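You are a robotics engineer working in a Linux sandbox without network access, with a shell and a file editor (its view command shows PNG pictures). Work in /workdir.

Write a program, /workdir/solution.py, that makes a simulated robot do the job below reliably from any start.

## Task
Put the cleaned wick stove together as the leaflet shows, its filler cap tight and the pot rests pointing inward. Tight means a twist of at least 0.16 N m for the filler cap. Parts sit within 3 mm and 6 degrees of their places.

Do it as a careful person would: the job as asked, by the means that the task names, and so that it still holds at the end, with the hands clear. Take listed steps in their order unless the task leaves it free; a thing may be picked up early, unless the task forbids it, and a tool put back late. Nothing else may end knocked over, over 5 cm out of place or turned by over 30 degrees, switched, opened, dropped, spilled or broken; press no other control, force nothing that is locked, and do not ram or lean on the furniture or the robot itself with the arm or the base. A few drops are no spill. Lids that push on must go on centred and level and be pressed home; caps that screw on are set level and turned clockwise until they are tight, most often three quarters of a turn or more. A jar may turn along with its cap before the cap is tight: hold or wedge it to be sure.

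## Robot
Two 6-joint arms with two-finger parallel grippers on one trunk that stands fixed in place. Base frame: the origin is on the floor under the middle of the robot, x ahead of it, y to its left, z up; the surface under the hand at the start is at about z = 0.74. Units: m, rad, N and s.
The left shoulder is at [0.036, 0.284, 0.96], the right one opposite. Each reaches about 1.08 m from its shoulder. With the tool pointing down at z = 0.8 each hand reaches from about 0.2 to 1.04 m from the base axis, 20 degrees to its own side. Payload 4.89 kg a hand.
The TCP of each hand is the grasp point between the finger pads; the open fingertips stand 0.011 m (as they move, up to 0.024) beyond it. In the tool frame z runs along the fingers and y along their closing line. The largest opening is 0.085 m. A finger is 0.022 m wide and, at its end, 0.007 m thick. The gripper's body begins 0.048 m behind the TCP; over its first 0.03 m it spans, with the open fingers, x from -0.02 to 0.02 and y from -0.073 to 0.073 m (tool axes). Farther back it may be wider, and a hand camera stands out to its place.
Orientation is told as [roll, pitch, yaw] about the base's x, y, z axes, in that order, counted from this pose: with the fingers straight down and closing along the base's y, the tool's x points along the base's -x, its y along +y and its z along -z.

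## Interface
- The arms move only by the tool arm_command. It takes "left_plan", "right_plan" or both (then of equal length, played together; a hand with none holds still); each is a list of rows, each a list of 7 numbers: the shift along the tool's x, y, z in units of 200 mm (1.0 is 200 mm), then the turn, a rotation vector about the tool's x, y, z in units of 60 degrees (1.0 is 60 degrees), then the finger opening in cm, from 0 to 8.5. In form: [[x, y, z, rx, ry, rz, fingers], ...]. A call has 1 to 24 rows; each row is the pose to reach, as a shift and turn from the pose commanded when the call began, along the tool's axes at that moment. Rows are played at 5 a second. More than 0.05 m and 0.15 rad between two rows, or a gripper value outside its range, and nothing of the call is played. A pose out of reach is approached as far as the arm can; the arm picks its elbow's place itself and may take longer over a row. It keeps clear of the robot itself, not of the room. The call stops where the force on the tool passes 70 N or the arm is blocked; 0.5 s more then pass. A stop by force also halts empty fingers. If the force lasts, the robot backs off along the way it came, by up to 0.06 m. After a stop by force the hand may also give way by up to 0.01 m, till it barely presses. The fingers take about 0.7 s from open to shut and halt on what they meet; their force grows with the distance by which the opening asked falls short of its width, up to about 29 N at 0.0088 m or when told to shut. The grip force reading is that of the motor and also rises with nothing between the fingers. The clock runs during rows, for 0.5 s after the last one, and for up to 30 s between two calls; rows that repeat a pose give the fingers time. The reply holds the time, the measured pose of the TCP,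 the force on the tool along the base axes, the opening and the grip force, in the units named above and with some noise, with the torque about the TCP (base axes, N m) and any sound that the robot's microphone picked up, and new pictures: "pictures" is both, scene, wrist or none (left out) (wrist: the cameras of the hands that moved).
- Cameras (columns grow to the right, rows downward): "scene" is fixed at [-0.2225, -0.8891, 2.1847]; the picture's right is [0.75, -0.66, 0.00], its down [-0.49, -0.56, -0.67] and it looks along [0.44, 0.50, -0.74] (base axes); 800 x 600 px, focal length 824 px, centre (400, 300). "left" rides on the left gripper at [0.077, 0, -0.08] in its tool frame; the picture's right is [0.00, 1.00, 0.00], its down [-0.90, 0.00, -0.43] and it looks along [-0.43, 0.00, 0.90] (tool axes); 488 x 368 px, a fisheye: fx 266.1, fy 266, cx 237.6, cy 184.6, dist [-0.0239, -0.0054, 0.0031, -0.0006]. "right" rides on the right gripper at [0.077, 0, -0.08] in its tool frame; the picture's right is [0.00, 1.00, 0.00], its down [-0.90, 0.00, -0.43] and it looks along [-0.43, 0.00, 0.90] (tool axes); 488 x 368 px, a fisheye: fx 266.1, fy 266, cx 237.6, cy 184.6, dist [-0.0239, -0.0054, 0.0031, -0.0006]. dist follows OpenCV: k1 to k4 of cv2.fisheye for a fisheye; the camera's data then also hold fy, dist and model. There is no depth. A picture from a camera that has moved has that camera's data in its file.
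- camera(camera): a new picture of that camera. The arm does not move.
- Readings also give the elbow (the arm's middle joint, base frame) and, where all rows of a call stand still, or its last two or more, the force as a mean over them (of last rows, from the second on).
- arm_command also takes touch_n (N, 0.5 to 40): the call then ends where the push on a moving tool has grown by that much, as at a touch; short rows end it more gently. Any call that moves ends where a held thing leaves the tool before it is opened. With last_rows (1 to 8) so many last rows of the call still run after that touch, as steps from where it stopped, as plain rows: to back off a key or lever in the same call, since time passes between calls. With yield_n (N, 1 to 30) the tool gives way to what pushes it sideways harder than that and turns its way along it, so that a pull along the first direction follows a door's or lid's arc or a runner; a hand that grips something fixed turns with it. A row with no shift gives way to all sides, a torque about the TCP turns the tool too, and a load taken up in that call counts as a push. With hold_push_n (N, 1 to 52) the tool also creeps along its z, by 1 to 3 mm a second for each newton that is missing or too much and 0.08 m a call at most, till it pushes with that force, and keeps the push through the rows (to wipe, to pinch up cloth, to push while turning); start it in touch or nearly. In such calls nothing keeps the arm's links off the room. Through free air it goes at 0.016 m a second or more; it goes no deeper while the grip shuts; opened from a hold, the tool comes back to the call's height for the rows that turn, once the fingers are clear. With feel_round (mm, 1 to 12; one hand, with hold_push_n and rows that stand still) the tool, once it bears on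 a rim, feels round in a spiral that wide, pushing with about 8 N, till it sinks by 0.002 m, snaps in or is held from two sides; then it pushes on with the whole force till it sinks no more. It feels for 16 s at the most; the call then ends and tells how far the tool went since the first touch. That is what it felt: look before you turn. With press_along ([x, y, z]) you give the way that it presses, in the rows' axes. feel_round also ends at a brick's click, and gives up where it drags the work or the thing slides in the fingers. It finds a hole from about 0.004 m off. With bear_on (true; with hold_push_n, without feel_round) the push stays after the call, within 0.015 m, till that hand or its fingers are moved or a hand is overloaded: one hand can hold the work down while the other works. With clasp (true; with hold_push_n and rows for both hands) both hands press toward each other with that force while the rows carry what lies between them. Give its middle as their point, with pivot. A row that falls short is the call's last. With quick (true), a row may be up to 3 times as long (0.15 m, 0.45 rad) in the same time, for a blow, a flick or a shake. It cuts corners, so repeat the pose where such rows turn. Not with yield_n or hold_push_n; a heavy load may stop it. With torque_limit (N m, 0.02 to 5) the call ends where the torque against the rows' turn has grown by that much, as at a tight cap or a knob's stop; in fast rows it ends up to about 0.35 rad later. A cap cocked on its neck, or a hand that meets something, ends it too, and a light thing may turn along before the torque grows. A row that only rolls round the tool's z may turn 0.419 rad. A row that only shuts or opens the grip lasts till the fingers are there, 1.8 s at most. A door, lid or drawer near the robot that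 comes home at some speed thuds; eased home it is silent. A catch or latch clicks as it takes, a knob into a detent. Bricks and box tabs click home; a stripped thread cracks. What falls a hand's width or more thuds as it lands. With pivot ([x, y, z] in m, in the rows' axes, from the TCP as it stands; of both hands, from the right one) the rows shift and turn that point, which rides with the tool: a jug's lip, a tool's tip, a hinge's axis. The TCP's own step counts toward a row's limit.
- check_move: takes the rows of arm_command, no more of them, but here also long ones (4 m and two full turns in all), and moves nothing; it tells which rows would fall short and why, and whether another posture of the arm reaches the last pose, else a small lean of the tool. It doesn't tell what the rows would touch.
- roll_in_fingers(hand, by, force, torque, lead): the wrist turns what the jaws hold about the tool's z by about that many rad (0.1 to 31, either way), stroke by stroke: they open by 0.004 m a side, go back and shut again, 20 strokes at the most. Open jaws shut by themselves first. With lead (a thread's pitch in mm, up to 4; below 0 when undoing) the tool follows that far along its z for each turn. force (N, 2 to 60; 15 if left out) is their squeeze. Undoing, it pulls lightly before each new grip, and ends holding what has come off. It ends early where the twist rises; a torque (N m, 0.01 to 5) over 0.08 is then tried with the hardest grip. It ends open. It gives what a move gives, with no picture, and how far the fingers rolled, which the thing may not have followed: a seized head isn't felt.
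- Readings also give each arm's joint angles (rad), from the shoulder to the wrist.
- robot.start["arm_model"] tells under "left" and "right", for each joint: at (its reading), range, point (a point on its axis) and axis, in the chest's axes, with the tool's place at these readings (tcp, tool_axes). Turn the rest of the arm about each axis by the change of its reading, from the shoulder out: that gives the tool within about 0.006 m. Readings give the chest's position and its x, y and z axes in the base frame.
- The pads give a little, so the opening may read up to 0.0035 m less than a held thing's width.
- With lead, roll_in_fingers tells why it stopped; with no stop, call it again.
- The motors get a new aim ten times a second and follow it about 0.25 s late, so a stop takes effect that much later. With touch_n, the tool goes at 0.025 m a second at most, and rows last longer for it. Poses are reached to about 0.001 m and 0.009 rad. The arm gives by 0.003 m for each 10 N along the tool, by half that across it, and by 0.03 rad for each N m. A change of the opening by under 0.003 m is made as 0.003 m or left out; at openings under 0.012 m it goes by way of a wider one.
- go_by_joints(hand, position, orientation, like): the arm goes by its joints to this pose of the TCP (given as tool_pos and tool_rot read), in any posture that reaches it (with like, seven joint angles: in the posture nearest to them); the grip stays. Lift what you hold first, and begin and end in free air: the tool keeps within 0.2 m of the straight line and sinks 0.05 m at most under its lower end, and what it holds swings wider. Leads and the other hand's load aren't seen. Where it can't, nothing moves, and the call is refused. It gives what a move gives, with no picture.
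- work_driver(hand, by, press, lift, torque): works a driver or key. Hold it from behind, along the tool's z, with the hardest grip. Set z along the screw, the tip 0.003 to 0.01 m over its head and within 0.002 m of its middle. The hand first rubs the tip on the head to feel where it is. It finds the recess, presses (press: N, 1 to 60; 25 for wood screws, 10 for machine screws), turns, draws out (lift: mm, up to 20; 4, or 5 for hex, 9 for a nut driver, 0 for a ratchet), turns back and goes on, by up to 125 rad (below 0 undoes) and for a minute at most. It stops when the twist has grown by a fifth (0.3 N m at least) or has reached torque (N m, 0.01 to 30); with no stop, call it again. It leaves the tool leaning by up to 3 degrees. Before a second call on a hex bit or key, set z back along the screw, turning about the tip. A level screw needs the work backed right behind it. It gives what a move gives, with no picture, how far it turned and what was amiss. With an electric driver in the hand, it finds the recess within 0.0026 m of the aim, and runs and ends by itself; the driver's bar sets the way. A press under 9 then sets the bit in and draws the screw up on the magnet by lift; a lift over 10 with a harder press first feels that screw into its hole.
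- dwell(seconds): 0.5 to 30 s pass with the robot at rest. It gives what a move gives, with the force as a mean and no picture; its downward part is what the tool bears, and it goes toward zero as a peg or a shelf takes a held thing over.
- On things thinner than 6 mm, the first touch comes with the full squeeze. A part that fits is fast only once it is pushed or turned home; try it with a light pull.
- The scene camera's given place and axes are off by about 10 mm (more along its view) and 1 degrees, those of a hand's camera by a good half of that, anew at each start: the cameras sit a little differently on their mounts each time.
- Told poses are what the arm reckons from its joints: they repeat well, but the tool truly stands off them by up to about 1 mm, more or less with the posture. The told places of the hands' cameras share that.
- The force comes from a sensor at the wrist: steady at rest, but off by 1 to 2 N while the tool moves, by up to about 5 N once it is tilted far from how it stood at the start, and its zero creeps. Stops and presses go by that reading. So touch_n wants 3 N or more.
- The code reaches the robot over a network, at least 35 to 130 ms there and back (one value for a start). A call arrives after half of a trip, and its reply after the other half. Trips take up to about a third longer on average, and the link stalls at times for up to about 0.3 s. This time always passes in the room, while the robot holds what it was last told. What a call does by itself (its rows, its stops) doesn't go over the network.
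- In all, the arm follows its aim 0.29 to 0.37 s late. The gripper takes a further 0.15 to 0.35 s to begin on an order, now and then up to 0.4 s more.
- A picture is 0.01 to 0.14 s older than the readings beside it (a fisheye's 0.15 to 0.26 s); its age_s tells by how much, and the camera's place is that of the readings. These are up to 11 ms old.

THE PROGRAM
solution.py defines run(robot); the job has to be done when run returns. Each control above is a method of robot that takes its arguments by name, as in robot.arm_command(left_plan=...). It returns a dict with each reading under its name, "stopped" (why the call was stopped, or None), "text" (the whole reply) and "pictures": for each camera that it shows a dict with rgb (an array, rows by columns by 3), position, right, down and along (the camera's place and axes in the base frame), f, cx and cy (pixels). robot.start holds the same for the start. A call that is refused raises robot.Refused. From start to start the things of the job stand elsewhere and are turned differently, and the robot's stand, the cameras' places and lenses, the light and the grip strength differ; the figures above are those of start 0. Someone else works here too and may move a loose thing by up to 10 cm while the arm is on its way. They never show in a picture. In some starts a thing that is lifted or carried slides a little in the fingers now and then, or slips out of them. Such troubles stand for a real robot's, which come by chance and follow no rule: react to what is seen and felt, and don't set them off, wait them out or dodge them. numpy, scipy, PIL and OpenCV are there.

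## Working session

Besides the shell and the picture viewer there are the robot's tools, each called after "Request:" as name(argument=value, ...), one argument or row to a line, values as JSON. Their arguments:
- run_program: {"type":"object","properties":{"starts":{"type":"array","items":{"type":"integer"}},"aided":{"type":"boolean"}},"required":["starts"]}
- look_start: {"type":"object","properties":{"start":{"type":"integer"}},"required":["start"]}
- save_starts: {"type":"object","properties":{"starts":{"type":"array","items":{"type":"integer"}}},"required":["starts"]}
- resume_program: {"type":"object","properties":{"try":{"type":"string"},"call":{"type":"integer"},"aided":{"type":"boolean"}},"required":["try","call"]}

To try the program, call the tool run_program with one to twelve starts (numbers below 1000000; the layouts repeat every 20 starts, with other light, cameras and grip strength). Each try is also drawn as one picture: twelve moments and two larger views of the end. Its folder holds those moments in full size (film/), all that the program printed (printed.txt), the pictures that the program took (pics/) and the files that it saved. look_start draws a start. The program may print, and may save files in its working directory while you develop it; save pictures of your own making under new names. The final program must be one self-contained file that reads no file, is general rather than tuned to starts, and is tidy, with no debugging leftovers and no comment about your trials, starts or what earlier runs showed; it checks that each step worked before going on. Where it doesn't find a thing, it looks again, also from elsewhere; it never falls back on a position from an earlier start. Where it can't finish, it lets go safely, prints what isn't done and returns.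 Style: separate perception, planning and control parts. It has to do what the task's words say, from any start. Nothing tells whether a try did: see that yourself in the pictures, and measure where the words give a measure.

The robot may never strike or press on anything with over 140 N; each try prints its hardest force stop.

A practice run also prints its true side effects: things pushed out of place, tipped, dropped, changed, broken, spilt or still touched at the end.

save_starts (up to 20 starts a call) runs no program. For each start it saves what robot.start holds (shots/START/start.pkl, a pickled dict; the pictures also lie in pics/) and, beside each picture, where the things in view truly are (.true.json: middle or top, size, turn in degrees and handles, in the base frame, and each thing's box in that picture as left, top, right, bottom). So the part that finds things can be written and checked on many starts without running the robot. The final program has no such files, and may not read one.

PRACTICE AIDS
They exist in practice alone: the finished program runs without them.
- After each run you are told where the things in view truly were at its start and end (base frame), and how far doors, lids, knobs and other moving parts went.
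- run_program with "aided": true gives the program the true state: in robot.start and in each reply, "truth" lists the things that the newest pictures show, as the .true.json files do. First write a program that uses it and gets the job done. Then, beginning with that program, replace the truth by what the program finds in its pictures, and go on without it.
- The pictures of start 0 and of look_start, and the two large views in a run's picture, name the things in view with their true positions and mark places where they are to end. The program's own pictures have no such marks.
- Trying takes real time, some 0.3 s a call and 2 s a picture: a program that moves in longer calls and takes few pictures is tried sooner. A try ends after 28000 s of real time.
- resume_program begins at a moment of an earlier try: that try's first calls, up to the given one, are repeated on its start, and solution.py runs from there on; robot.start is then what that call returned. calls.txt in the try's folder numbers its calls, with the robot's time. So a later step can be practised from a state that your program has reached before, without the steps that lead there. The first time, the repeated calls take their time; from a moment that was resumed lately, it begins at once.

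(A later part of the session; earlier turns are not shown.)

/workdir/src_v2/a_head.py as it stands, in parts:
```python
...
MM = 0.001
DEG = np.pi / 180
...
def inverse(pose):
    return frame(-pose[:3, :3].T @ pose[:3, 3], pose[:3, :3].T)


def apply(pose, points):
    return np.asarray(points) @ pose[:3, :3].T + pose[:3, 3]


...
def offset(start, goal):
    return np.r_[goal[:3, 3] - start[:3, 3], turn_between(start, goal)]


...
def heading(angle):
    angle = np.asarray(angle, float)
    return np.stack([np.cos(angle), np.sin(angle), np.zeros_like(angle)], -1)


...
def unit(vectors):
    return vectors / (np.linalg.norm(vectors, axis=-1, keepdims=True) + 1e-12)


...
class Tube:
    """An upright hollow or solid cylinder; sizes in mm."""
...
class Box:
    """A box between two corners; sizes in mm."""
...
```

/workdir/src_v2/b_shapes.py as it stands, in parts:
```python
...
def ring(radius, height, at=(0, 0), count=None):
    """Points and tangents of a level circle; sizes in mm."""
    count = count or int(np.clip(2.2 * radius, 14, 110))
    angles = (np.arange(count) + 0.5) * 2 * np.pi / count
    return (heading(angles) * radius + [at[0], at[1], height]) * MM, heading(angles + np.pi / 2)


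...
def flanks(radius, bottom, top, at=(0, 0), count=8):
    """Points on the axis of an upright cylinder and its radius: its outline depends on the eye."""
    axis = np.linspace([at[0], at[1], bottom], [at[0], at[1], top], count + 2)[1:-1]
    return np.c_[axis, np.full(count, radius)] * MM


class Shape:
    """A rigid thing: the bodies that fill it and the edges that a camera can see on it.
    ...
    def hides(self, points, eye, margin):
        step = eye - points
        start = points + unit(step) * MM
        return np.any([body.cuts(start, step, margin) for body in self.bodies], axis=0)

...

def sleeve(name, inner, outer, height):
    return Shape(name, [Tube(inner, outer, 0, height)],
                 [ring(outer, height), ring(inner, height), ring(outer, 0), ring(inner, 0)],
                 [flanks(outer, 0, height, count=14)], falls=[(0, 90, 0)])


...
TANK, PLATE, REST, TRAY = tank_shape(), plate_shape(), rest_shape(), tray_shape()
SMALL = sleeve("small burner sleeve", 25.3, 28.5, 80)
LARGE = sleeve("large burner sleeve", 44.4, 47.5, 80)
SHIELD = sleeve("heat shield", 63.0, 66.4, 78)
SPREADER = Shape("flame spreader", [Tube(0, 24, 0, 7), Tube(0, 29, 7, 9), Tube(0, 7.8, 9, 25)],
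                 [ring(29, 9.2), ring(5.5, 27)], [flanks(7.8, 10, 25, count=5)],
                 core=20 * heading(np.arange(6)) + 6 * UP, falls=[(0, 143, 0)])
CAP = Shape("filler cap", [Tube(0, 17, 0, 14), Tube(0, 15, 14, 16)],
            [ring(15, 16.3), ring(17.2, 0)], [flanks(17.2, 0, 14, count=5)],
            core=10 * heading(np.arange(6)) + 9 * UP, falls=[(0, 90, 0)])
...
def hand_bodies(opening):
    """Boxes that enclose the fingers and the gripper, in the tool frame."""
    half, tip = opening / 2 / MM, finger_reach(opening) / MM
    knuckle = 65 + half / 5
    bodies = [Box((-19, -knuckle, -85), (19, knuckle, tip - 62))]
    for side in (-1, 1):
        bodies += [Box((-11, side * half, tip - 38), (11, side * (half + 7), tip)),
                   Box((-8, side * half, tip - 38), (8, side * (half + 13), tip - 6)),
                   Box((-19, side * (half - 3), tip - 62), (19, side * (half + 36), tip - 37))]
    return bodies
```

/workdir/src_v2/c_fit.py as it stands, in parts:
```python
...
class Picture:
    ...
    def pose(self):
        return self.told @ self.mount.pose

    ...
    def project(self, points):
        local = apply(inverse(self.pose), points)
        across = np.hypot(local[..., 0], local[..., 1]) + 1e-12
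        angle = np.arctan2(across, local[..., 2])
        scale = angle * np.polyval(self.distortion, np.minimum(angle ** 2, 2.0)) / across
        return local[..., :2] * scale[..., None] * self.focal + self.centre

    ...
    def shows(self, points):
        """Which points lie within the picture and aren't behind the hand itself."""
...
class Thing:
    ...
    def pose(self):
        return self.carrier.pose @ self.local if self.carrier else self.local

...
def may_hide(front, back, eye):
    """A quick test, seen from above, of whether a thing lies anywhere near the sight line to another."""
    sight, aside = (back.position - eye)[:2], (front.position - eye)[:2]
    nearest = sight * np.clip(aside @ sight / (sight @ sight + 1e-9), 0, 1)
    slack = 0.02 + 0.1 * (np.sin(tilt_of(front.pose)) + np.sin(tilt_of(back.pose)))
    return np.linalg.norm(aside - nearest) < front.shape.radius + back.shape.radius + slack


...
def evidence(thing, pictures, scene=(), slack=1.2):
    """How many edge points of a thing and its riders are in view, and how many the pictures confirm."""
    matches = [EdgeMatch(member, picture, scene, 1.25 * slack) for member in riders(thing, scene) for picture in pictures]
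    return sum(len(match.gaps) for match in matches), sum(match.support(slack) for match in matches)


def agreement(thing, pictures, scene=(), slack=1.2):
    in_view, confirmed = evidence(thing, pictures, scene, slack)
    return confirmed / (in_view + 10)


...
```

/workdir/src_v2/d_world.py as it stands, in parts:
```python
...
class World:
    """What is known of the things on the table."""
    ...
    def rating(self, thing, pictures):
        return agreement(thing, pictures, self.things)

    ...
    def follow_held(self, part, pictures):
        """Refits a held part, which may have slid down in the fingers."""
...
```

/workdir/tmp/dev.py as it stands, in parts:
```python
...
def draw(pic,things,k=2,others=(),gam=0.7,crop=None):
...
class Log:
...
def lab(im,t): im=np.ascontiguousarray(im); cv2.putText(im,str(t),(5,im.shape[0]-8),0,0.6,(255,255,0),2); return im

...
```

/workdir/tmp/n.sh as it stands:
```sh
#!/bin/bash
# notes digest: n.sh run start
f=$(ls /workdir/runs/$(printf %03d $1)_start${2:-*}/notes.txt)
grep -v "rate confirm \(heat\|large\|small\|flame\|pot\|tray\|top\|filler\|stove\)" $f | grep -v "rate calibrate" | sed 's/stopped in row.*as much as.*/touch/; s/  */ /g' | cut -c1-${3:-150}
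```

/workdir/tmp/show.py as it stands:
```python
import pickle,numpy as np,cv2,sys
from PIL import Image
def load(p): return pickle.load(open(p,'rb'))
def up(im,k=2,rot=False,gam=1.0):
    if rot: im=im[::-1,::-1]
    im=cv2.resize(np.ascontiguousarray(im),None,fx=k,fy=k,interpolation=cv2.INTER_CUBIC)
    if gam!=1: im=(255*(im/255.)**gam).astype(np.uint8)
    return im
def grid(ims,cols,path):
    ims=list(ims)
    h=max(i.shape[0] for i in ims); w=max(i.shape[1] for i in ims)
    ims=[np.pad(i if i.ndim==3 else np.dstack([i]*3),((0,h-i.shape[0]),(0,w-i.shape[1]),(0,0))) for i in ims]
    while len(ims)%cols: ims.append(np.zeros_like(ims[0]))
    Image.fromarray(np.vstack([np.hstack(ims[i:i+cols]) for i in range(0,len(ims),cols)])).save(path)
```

View /workdir/tmp/a.png

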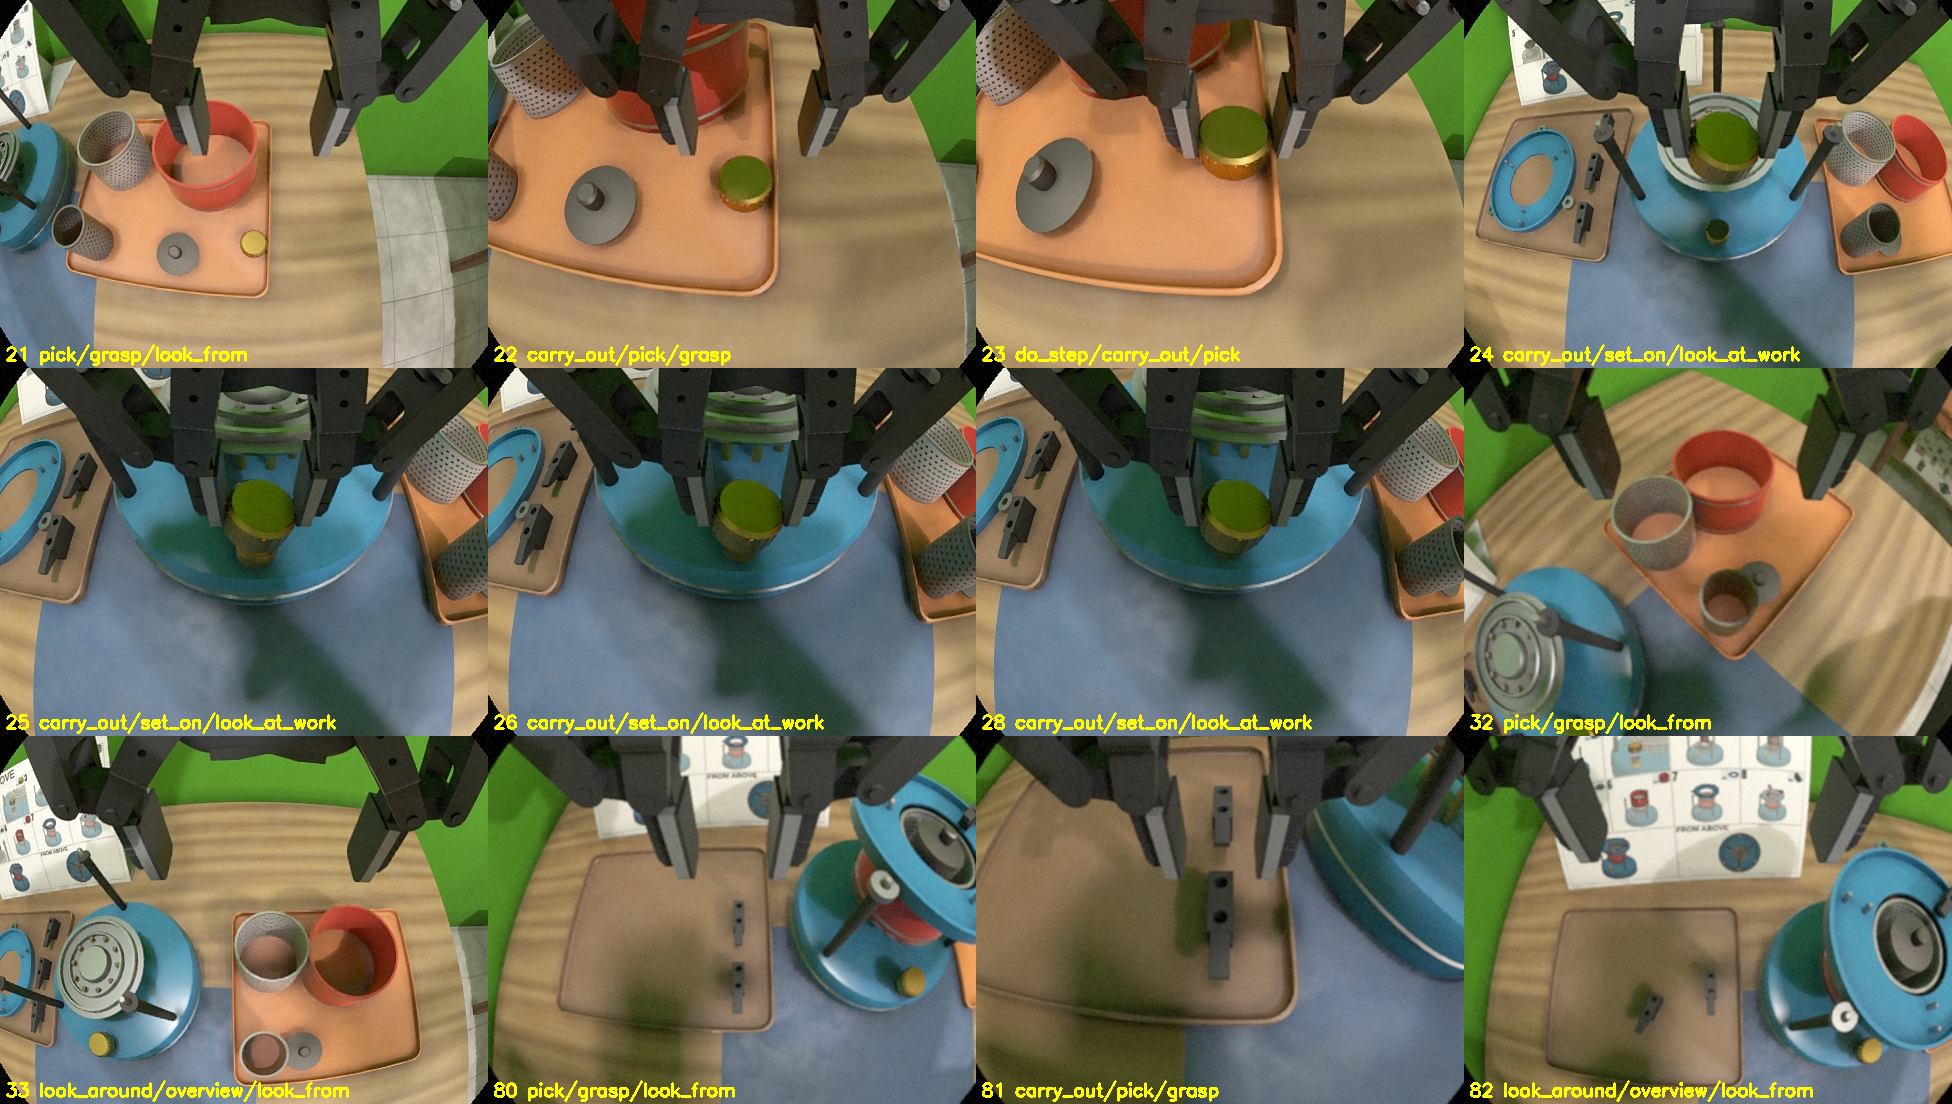

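```bash
cd /workdir; python3 - <<'E'
exec(open('tmp/dev.py').read())
ims=[]
p=Log(19,17)[82]; ims+=[lab(up(p.rgb,2,True,0.7),82),draw(p,p.things,2)]
p=Log(19,18)[56]; ims+=[lab(up(p.rgb,2,True,0.7),56),draw(p,p.things,2)]
for t in p.things: print(t.shape.name,evidence(t,[p],p.things))
grid(ims,2,'tmp/a.png')
E
```

```text
stove tank (221, 115.68429138944323)
top plate (342, 154.5345442163947)
tray (57, 26.803586688908727)
pot rest (10, 2.1473911048009198)
pot rest (0, 0.0)
pot rest (0, 0.0)
heat shield (224, 99.39242254466136)
large burner sleeve (219, 63.517904714456236)
small burner sleeve (19, 5.931929795058739)
tray (82, 10.49497357970633)
flame spreader (81, 15.126518192068033)
filler cap (63, 27.391700933022324)
```

View /workdir/tmp/a.png

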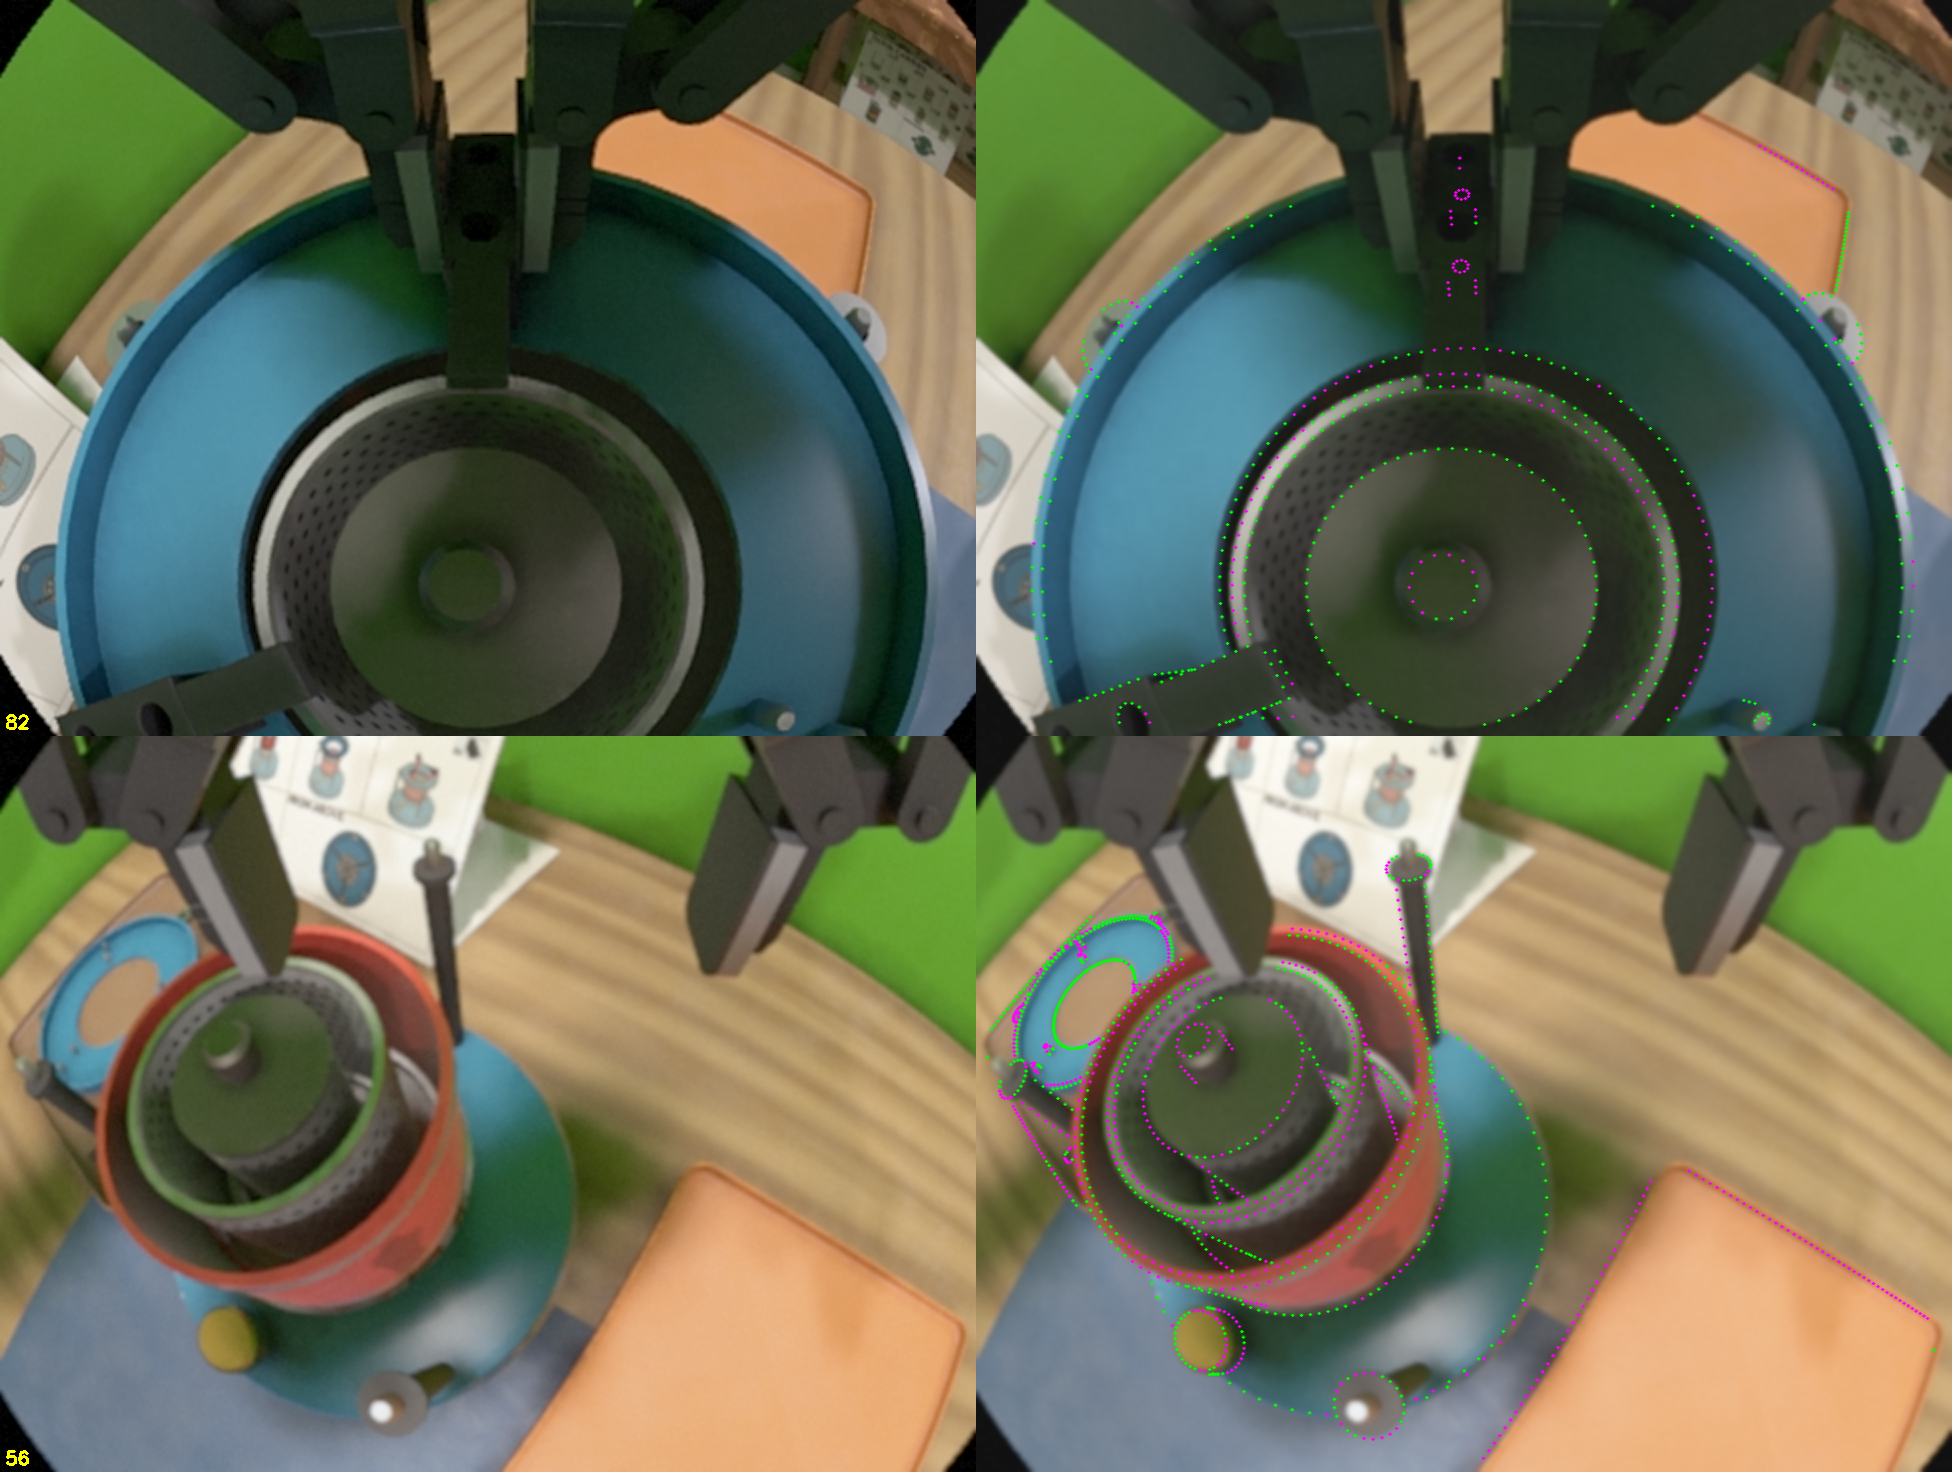

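```bash
cd /workdir; cat > tmp/rings.py <<'E'
exec(open('tmp/dev.py').read())
import sys
def collect(shape,runs=(19,)):
    out=[]
    for run in runs:
      for d in sorted(glob.glob(f'runs/{run:03d}_start*')):
        s=int(d.split('start')[1]); L=Log(run,s)
        for k,e in enumerate(L.L):
            if not any(w in e['tag'] for w in ('pick/grasp','check_seated','carry_out/pick')) or 'look_from' in e['tag']: continue
            p=L[k]
            for t in p.things:
                if t.shape is shape and np.linalg.norm((t.position-p.tool[:3,3])[:2])<shape.radius+0.003 and np.linalg.norm(t.position-p.eye)<0.24:
                    if agreement(t,[p],p.things)>0.5: out.append((p,t))
    return out
def response(data,rs,zs,sector=None):
    M=np.zeros((len(zs),len(rs))); N=M.copy()+1e-6
    for p,t in data:
        gx,gy=(cv2.Sobel(p.colour,cv2.CV_32F,*o,scale=1/8) for o in ((1,0),(0,1)))
        a=np.arange(60)*6*DEG; R,Z,A=np.meshgrid(rs*MM,zs*MM,a); 
        P=np.stack([R*np.cos(A),R*np.sin(A),Z],-1).reshape(-1,3); T=heading(A.ravel()+np.pi/2)
        W=apply(t.pose,P); px=p.project(W); al=unit(p.project(W+T@t.pose[:3,:3].T*1e-4)-px); n=al[:,::-1]*[1,-1]
        ok=p.shows(W)&~t.hides(W,p.eye,-0.8*MM)
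        for o in p.things:
            if o is not t and may_hide(o,t,p.eye): ok&=~o.hides(W,p.eye,MM)
        pxs=px.reshape(len(zs)*len(rs),60,2).astype(np.float32)
        G=[cv2.remap(g,pxs[...,0],pxs[...,1],cv2.INTER_LINEAR).reshape(-1,3) for g in (gx,gy)]
        v=np.linalg.norm(G[0]*n[:,:1]+G[1]*n[:,1:],axis=1); v=v**2/(v**2+0.02**2)
        M+=(v*ok).reshape(len(zs),len(rs),60).sum(2); N+=ok.reshape(len(zs),len(rs),60).sum(2)
    return M/(N+0.05*N.max())
if __name__=='__main__':
  ims=[]
  for sh,rr,zz in ((SMALL,(22,32),(72,84)),(LARGE,(41,51),(72,84)),(SHIELD,(60,70),(64,82)),(CAP,(10,21),(-3,20)),(SPREADER,(2,33),(3,31))):
    data=collect(sh); st=0.4 if sh is not SPREADER else 0.6
    rs=np.arange(*rr,st); zs=np.arange(*zz,st); M=response(data[:40],rs,zs)
    pk=[(round(rs[j],1),round(zs[i],1),round(M[i,j],2)) for i,j in np.argwhere((M==cv2.dilate(M,np.ones((3,3))))&(M>0.6*M.max()))]
    print(sh.name,len(data),[tuple(map(float,x)) for x in sorted(pk,key=lambda x:-x[2])[:8]])
    im=cv2.applyColorMap((255*M/M.max()).astype(np.uint8)[::-1],cv2.COLORMAP_INFERNO)[...,::-1]; im=cv2.resize(im,None,fx=12,fy=12,interpolation=cv2.INTER_NEAREST)
    can=np.zeros((720,640,3),np.uint8); can[:im.shape[0],:im.shape[1]]=im[:720,:640]; ims.append(lab(can,f'{sh.name} r{rr} z{zz}'))
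  grid(ims,3,'tmp/a.png')
E
time python3 tmp/rings.py
```

```text
small burner sleeve 25 [(28.4, 80.0, 0.8), (29.2, 78.4, 0.77), (25.2, 80.0, 0.75), (26.4, 82.0, 0.71), (28.0, 75.6, 0.7), (24.4, 78.4, 0.63), (31.2, 75.6, 0.58), (26.0, 76.4, 0.54)]
large burner sleeve 21 [(44.2, 80.0, 0.9), (47.4, 80.0, 0.85), (47.8, 77.6, 0.77), (45.4, 78.0, 0.77), (46.6, 74.4, 0.75), (44.2, 72.0, 0.63), (43.0, 73.2, 0.62)]
heat shield 20 [(62.8, 78.0, 0.88), (66.4, 78.0, 0.83), (64.0, 76.0, 0.81), (67.6, 76.4, 0.8), (66.4, 72.8, 0.79), (66.8, 74.0, 0.79), (66.0, 71.2, 0.78), (65.6, 69.6, 0.77)]
filler cap 24 [(17.2, 13.8, 0.86), (15.2, 16.2, 0.84), (16.8, -1.0, 0.76), (17.2, 0.2, 0.76), (17.6, 1.0, 0.76), (14.0, 14.2, 0.72), (13.6, 13.4, 0.71), (19.6, 8.2, 0.6)]
flame spreader 18 [(29.0, 9.0, 0.81), (8.0, 25.2, 0.68), (27.2, 4.2, 0.66), (6.8, 22.8, 0.65), (5.6, 27.6, 0.58), (6.8, 12.0, 0.52), (8.0, 13.8, 0.52)]
real	0m29.954s
user	0m29.316s
sys	0m0.445s
```

View /workdir/tmp/a.png

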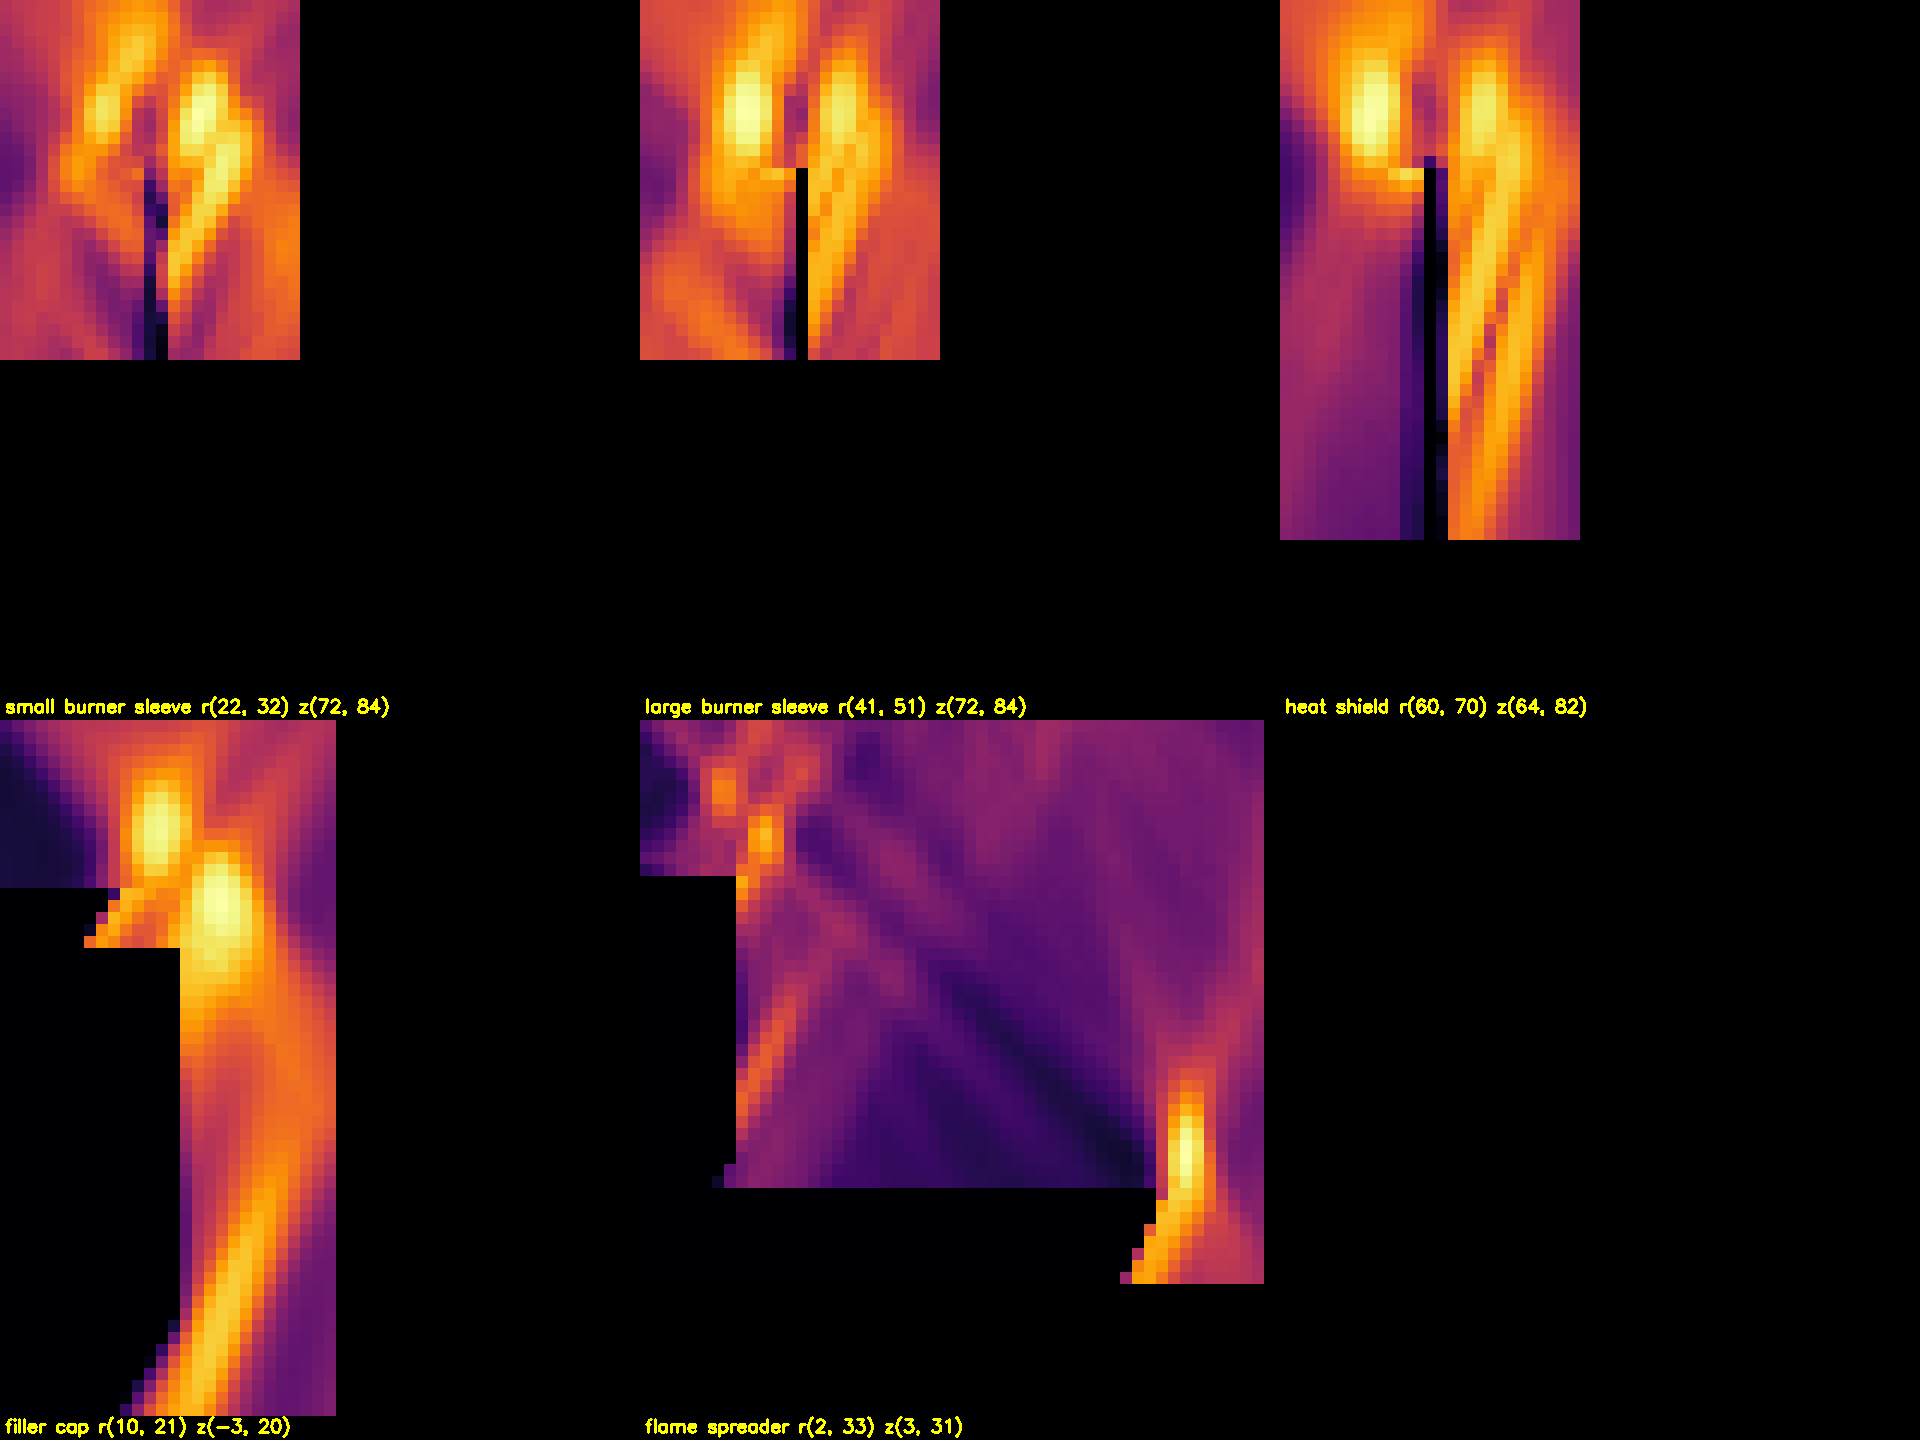

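```bash
cd /workdir; cat > tmp/t_held.py <<'E'
exec(open('tmp/dev.py').read())
import sys,collections
def note(*a): pass
R=collections.defaultdict(list)
for d in sorted(glob.glob(f'runs/019_start*')):
    s=int(d.split('start')[1]); L=Log(19,s); loc=None
    for k,e in enumerate(L.L):
        if not any(t[2]=='arm' for t in e.get('things',[])): loc=None; continue
        p=L[k]; h=p.held
        if e['tag'].endswith('grasp'): loc=nom=inverse(L.L[k+1]['tool'])@[t[1] for t in e['things'] if t[2]=='arm'][0]; continue
        if loc is None or (s==14 and h.shape is CAP) or h.shape is PLATE: continue
        W=World(); W.things=p.things; h.pose=p.tool@loc
        W.follow_held(h,[p]); loc=inverse(p.tool)@h.pose
        o=offset(nom,loc); R[h.shape.name].append(np.r_[o[:3]*1000,o[3:]/DEG,W.rating(h,[p]),s,k])
for n,r in R.items():
    r=np.array(r); print(f'{n:20}',len(r),'mean',r[:,:6].mean(0),'sd',r[:,:6].std(0),'max',np.abs(r[:,:6]).max(0),'rating',np.percentile(r[:,6],[0,10,50]))
E
python3 tmp/t_held.py
python3 - <<'E'
p='src/b_shapes.py'; s=open(p).read()
s=s.replace("""def sleeve(name, inner, outer, height):
    return Shape(name, [Tube(inner, outer, 0, height)],
                 [ring(outer, height), ring(inner, height), ring(outer, 0), ring(inner, 0)],
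""","""def sleeve(name, inner, outer, height, band):
    return Shape(name, [Tube(inner, outer, 0, height)],
                 [ring(outer, height), ring(inner, height), ring(outer, height - band), ring(outer, 0), ring(inner, 0)],
""")
s=s.replace("25.3, 28.5, 80)","25.3, 28.5, 80, 3.2)").replace("44.4, 47.5, 80)","44.3, 47.5, 80, 3.2)").replace("63.0, 66.4, 78)","62.9, 66.4, 78, 5)")
s=s.replace("[ring(29, 9.2), ring(5.5, 27)]","[ring(29, 9.1), ring(8, 25.2), ring(5.6, 27.5)]").replace("flanks(7.8, 10, 25, count=5)","flanks(7.9, 13, 25, count=5)")
s=s.replace("[ring(15, 16.3), ring(17.2, 0)]","[ring(15.1, 16.2), ring(17.2, 13.8), ring(17.2, 0)]")
s=s.replace("""    bodies = [Box((-19, -knuckle, -85), (19, knuckle, tip - 62))]
""","""    bodies = [Box((-19, -knuckle, -85), (19, knuckle, -52))]
""").replace("Box((-19, side * (half - 3), tip - 62), (19, side * (half + 36), tip - 37))]","""Box((-19, side * (half - 3), tip - 62), (19, side * (half + 36), tip - 37)),
                   Box((-19, side * max(half - 9, 0), -52), (19, side * knuckle, tip - 62))]""")
open(p,'w').write(s)
E
python3 tmp/t_held.py
```

```text
filler cap           33 mean [-0.03  0.06 -0.06 -0.05  0.33  0.  ] sd [0.41 0.48 0.46 0.32 0.35 0.  ] max [0.86 0.98 1.2  0.9  1.23 0.01] rating [0.57 0.6  0.63]
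small burner sleeve  78 mean [ 0.68  0.24 -2.65 -0.13 -0.5  -0.  ] sd [0.6  0.41 1.97 0.12 0.68 0.  ] max [2.12 1.02 4.98 0.36 1.76 0.01] rating [0.51 0.55 0.6 ]
large burner sleeve  36 mean [-0.11 -0.2   0.21  0.14 -0.06  0.  ] sd [0.65 0.86 0.35 0.29 0.17 0.  ] max [1.68 1.84 1.03 0.81 0.36 0.01] rating [0.66 0.69 0.78]
flame spreader       36 mean [ 0.87  0.17 -0.9   0.02 -0.78 -0.  ] sd [0.59 0.88 0.79 0.41 0.68 0.01] max [2.24 1.8  2.8  0.82 2.01 0.02] rating [0.46 0.51 0.56]
heat shield          36 mean [-0.08 -1.45  1.78  0.97  0.05 -0.  ] sd [1.23 2.41 5.08 1.68 0.22 0.01] max [ 2.49 11.16 20.43  8.01  0.83  0.02] rating [0.6  0.64 0.73]
pot rest             113 mean [ 0.02  0.01  0.    0.23 -0.43 -0.01] sd [0.6  0.57 2.12 0.41 0.88 0.43] max [ 2.12  1.28 12.03  1.    5.03  1.03] rating [0.5  0.56 0.64]
filler cap           33 mean [-0.1   0.07 -0.04 -0.1   0.69  0.  ] sd [0.35 0.5  0.39 0.35 0.32 0.  ] max [0.84 1.03 1.1  0.99 1.43 0.01] rating [0.6  0.63 0.67]
small burner sleeve  78 mean [ 0.65  0.28 -0.58 -0.14  0.29  0.  ] sd [0.63 0.4  0.7  0.12 0.39 0.  ] max [2.14 1.02 3.65 0.36 1.52 0.02] rating [0.54 0.56 0.6 ]
large burner sleeve  36 mean [-0.1  -0.21  0.14  0.11 -0.12 -0.  ] sd [0.65 0.85 0.34 0.27 0.17 0.  ] max [1.66 1.84 0.95 0.74 0.43 0.01] rating [0.65 0.71 0.78]
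flame spreader       36 mean [ 1.03  0.16 -1.18 -0.03 -0.45  0.  ] sd [0.61 0.86 0.7  0.4  0.29 0.01] max [2.16 1.8  3.08 1.06 1.17 0.02] rating [0.48 0.52 0.58]
heat shield          36 mean [-0.09 -1.47  1.72  0.81  0.13  0.01] sd [1.17 2.52 4.94 1.57 0.68 0.03] max [ 2.56 11.3  20.04  7.31  2.79  0.16] rating [0.46 0.59 0.71]
pot rest             113 mean [ 0.02  0.01  0.    0.23 -0.43 -0.01] sd [0.6  0.57 2.12 0.41 0.88 0.43] max [ 2.12  1.28 12.03  1.    5.03  1.03] rating [0.5  0.56 0.64]
```

```bash
cd /workdir; cat >> tmp/t_held.py <<'E'
for n,r in R.items():
    for x in r:
        if np.abs(x[:3]).max()>2.9 or x[6]<0.5: print(n,x)
E
python3 tmp/t_held.py | tail -n +7
```

```text
small burner sleeve [ 1.31  0.05 -3.6  -0.06 -0.16  0.    0.55  1.   38.  ]
small burner sleeve [ 1.49  0.37 -3.65 -0.02 -0.07  0.01  0.59  1.   44.  ]
flame spreader [ 2.16 -0.05 -3.08 -0.31 -0.19  0.02  0.5   1.   70.  ]
flame spreader [ 0.73  0.6  -0.85 -0.06 -0.57  0.01  0.48 12.   46.  ]
heat shield [-0.   -1.64  3.26  0.63 -0.45 -0.01  0.71 10.   52.  ]
heat shield [-0.42 -1.61  3.16  0.76 -0.51 -0.01  0.64 10.   53.  ]
heat shield [ 0.91 -5.28 14.05  2.62  1.72  0.01  0.5   8.   51.  ]
heat shield [  1.54 -10.32  18.93   6.47   1.85   0.08   0.46   8.    52.  ]
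heat shield [  2.56 -11.3   20.04   7.31   2.79   0.16   0.47   8.    53.  ]
pot rest [ 0.24 -0.37 12.03 -0.32 -0.43  0.12  0.61 13.   74.  ]
pot rest [-0.7  -0.91 11.87 -0.39 -0.85  0.33  0.53 13.   75.  ]
pot rest [-0.79 -0.91 11.97 -0.47 -0.68  0.3   0.55 13.   76.  ]
```

```bash
cd /workdir; tmp/n.sh 19 8 190 | awk '/plan heat/{f=1} f{print} /plan top/{exit}' | cut -d' ' -f2,4-; python3 - <<'E'
exec(open('tmp/dev.py').read())
L=Log(19,8); ims=[]
for i in (50,51,52,53):
    p=L[i]; ims+=[lab(draw(p,[p.held],2),i)]
grid(ims,2,'tmp/a.png')
E
```

```text
475.7 c224 p48 plan heat shield right [ 658.6 -315.4 827.1 0.3 0.4 0. ] 0.16 False
498.6 c235 p51 rate follow_held heat shield [ 655.7 -255.3 764.4 -1.1 0.2 -0. ] 0.25
498.6 c235 p51 rate follow_held heat shield [ 656.5 -254.2 752.9 -0.8 1.9 0. ] 0.27
498.6 c235 p51 rate follow_held heat shield [ 656. -256.1 750.3 -3.6 0.1 -0. ] 0.74
503.2 c237 p52 rate follow_held heat shield [605.6 129.3 974.8 -3.4 -0.2 5.3] 0.72
503.2 c237 p52 rate follow_tank stove tank [605.6 132.7 740. -0. 0. 5. ] 0.76
510.5 c240 p53 rate follow_held heat shield [606.7 131.8 868.8 -0.9 -0.4 4.8] 0.72
510.5 c240 p53 rate follow_tank stove tank [605.4 132.9 740. -0. 0. 5.1] 0.74
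514.3 c242 p53 stop right [613.6 66.4 946.5 8.1 0.6 5.1] w 2.60 F [-0.6 -0.3 0.5] Tz 0.00 touch
514.3 c243 p54 rate follow_held heat shield [605.7 133.1 850.4 -0.1 0.1 5.2] 0.75
514.3 c243 p54 rate follow_tank stove tank [605.4 133.1 740.1 -0. 0. 5. ] 0.75
514.3 c243 p54 gap 0.54
518.4 c246 p55 rate follow_tank stove tank [605.4 132.8 740. -0. 0. 5. ] 0.75
518.4 c246 p55 rate check_seated heat shield [605. 132.7 850.2 -0.2 0.1 5.2] 0.79
518.4 c246 p55 seated heat shield [-0.5 -0. 0.5 -0.2 0.1 0.2] 0.79
518.4 c246 p55 rate check_seated heat shield [605. 132.7 850.2 -0.2 0.1 5.2] 0.79
518.4 c246 p55 plan top plate left [657.1 409.5 769.5 0.3 0.3 37.9] 0.20 False
```

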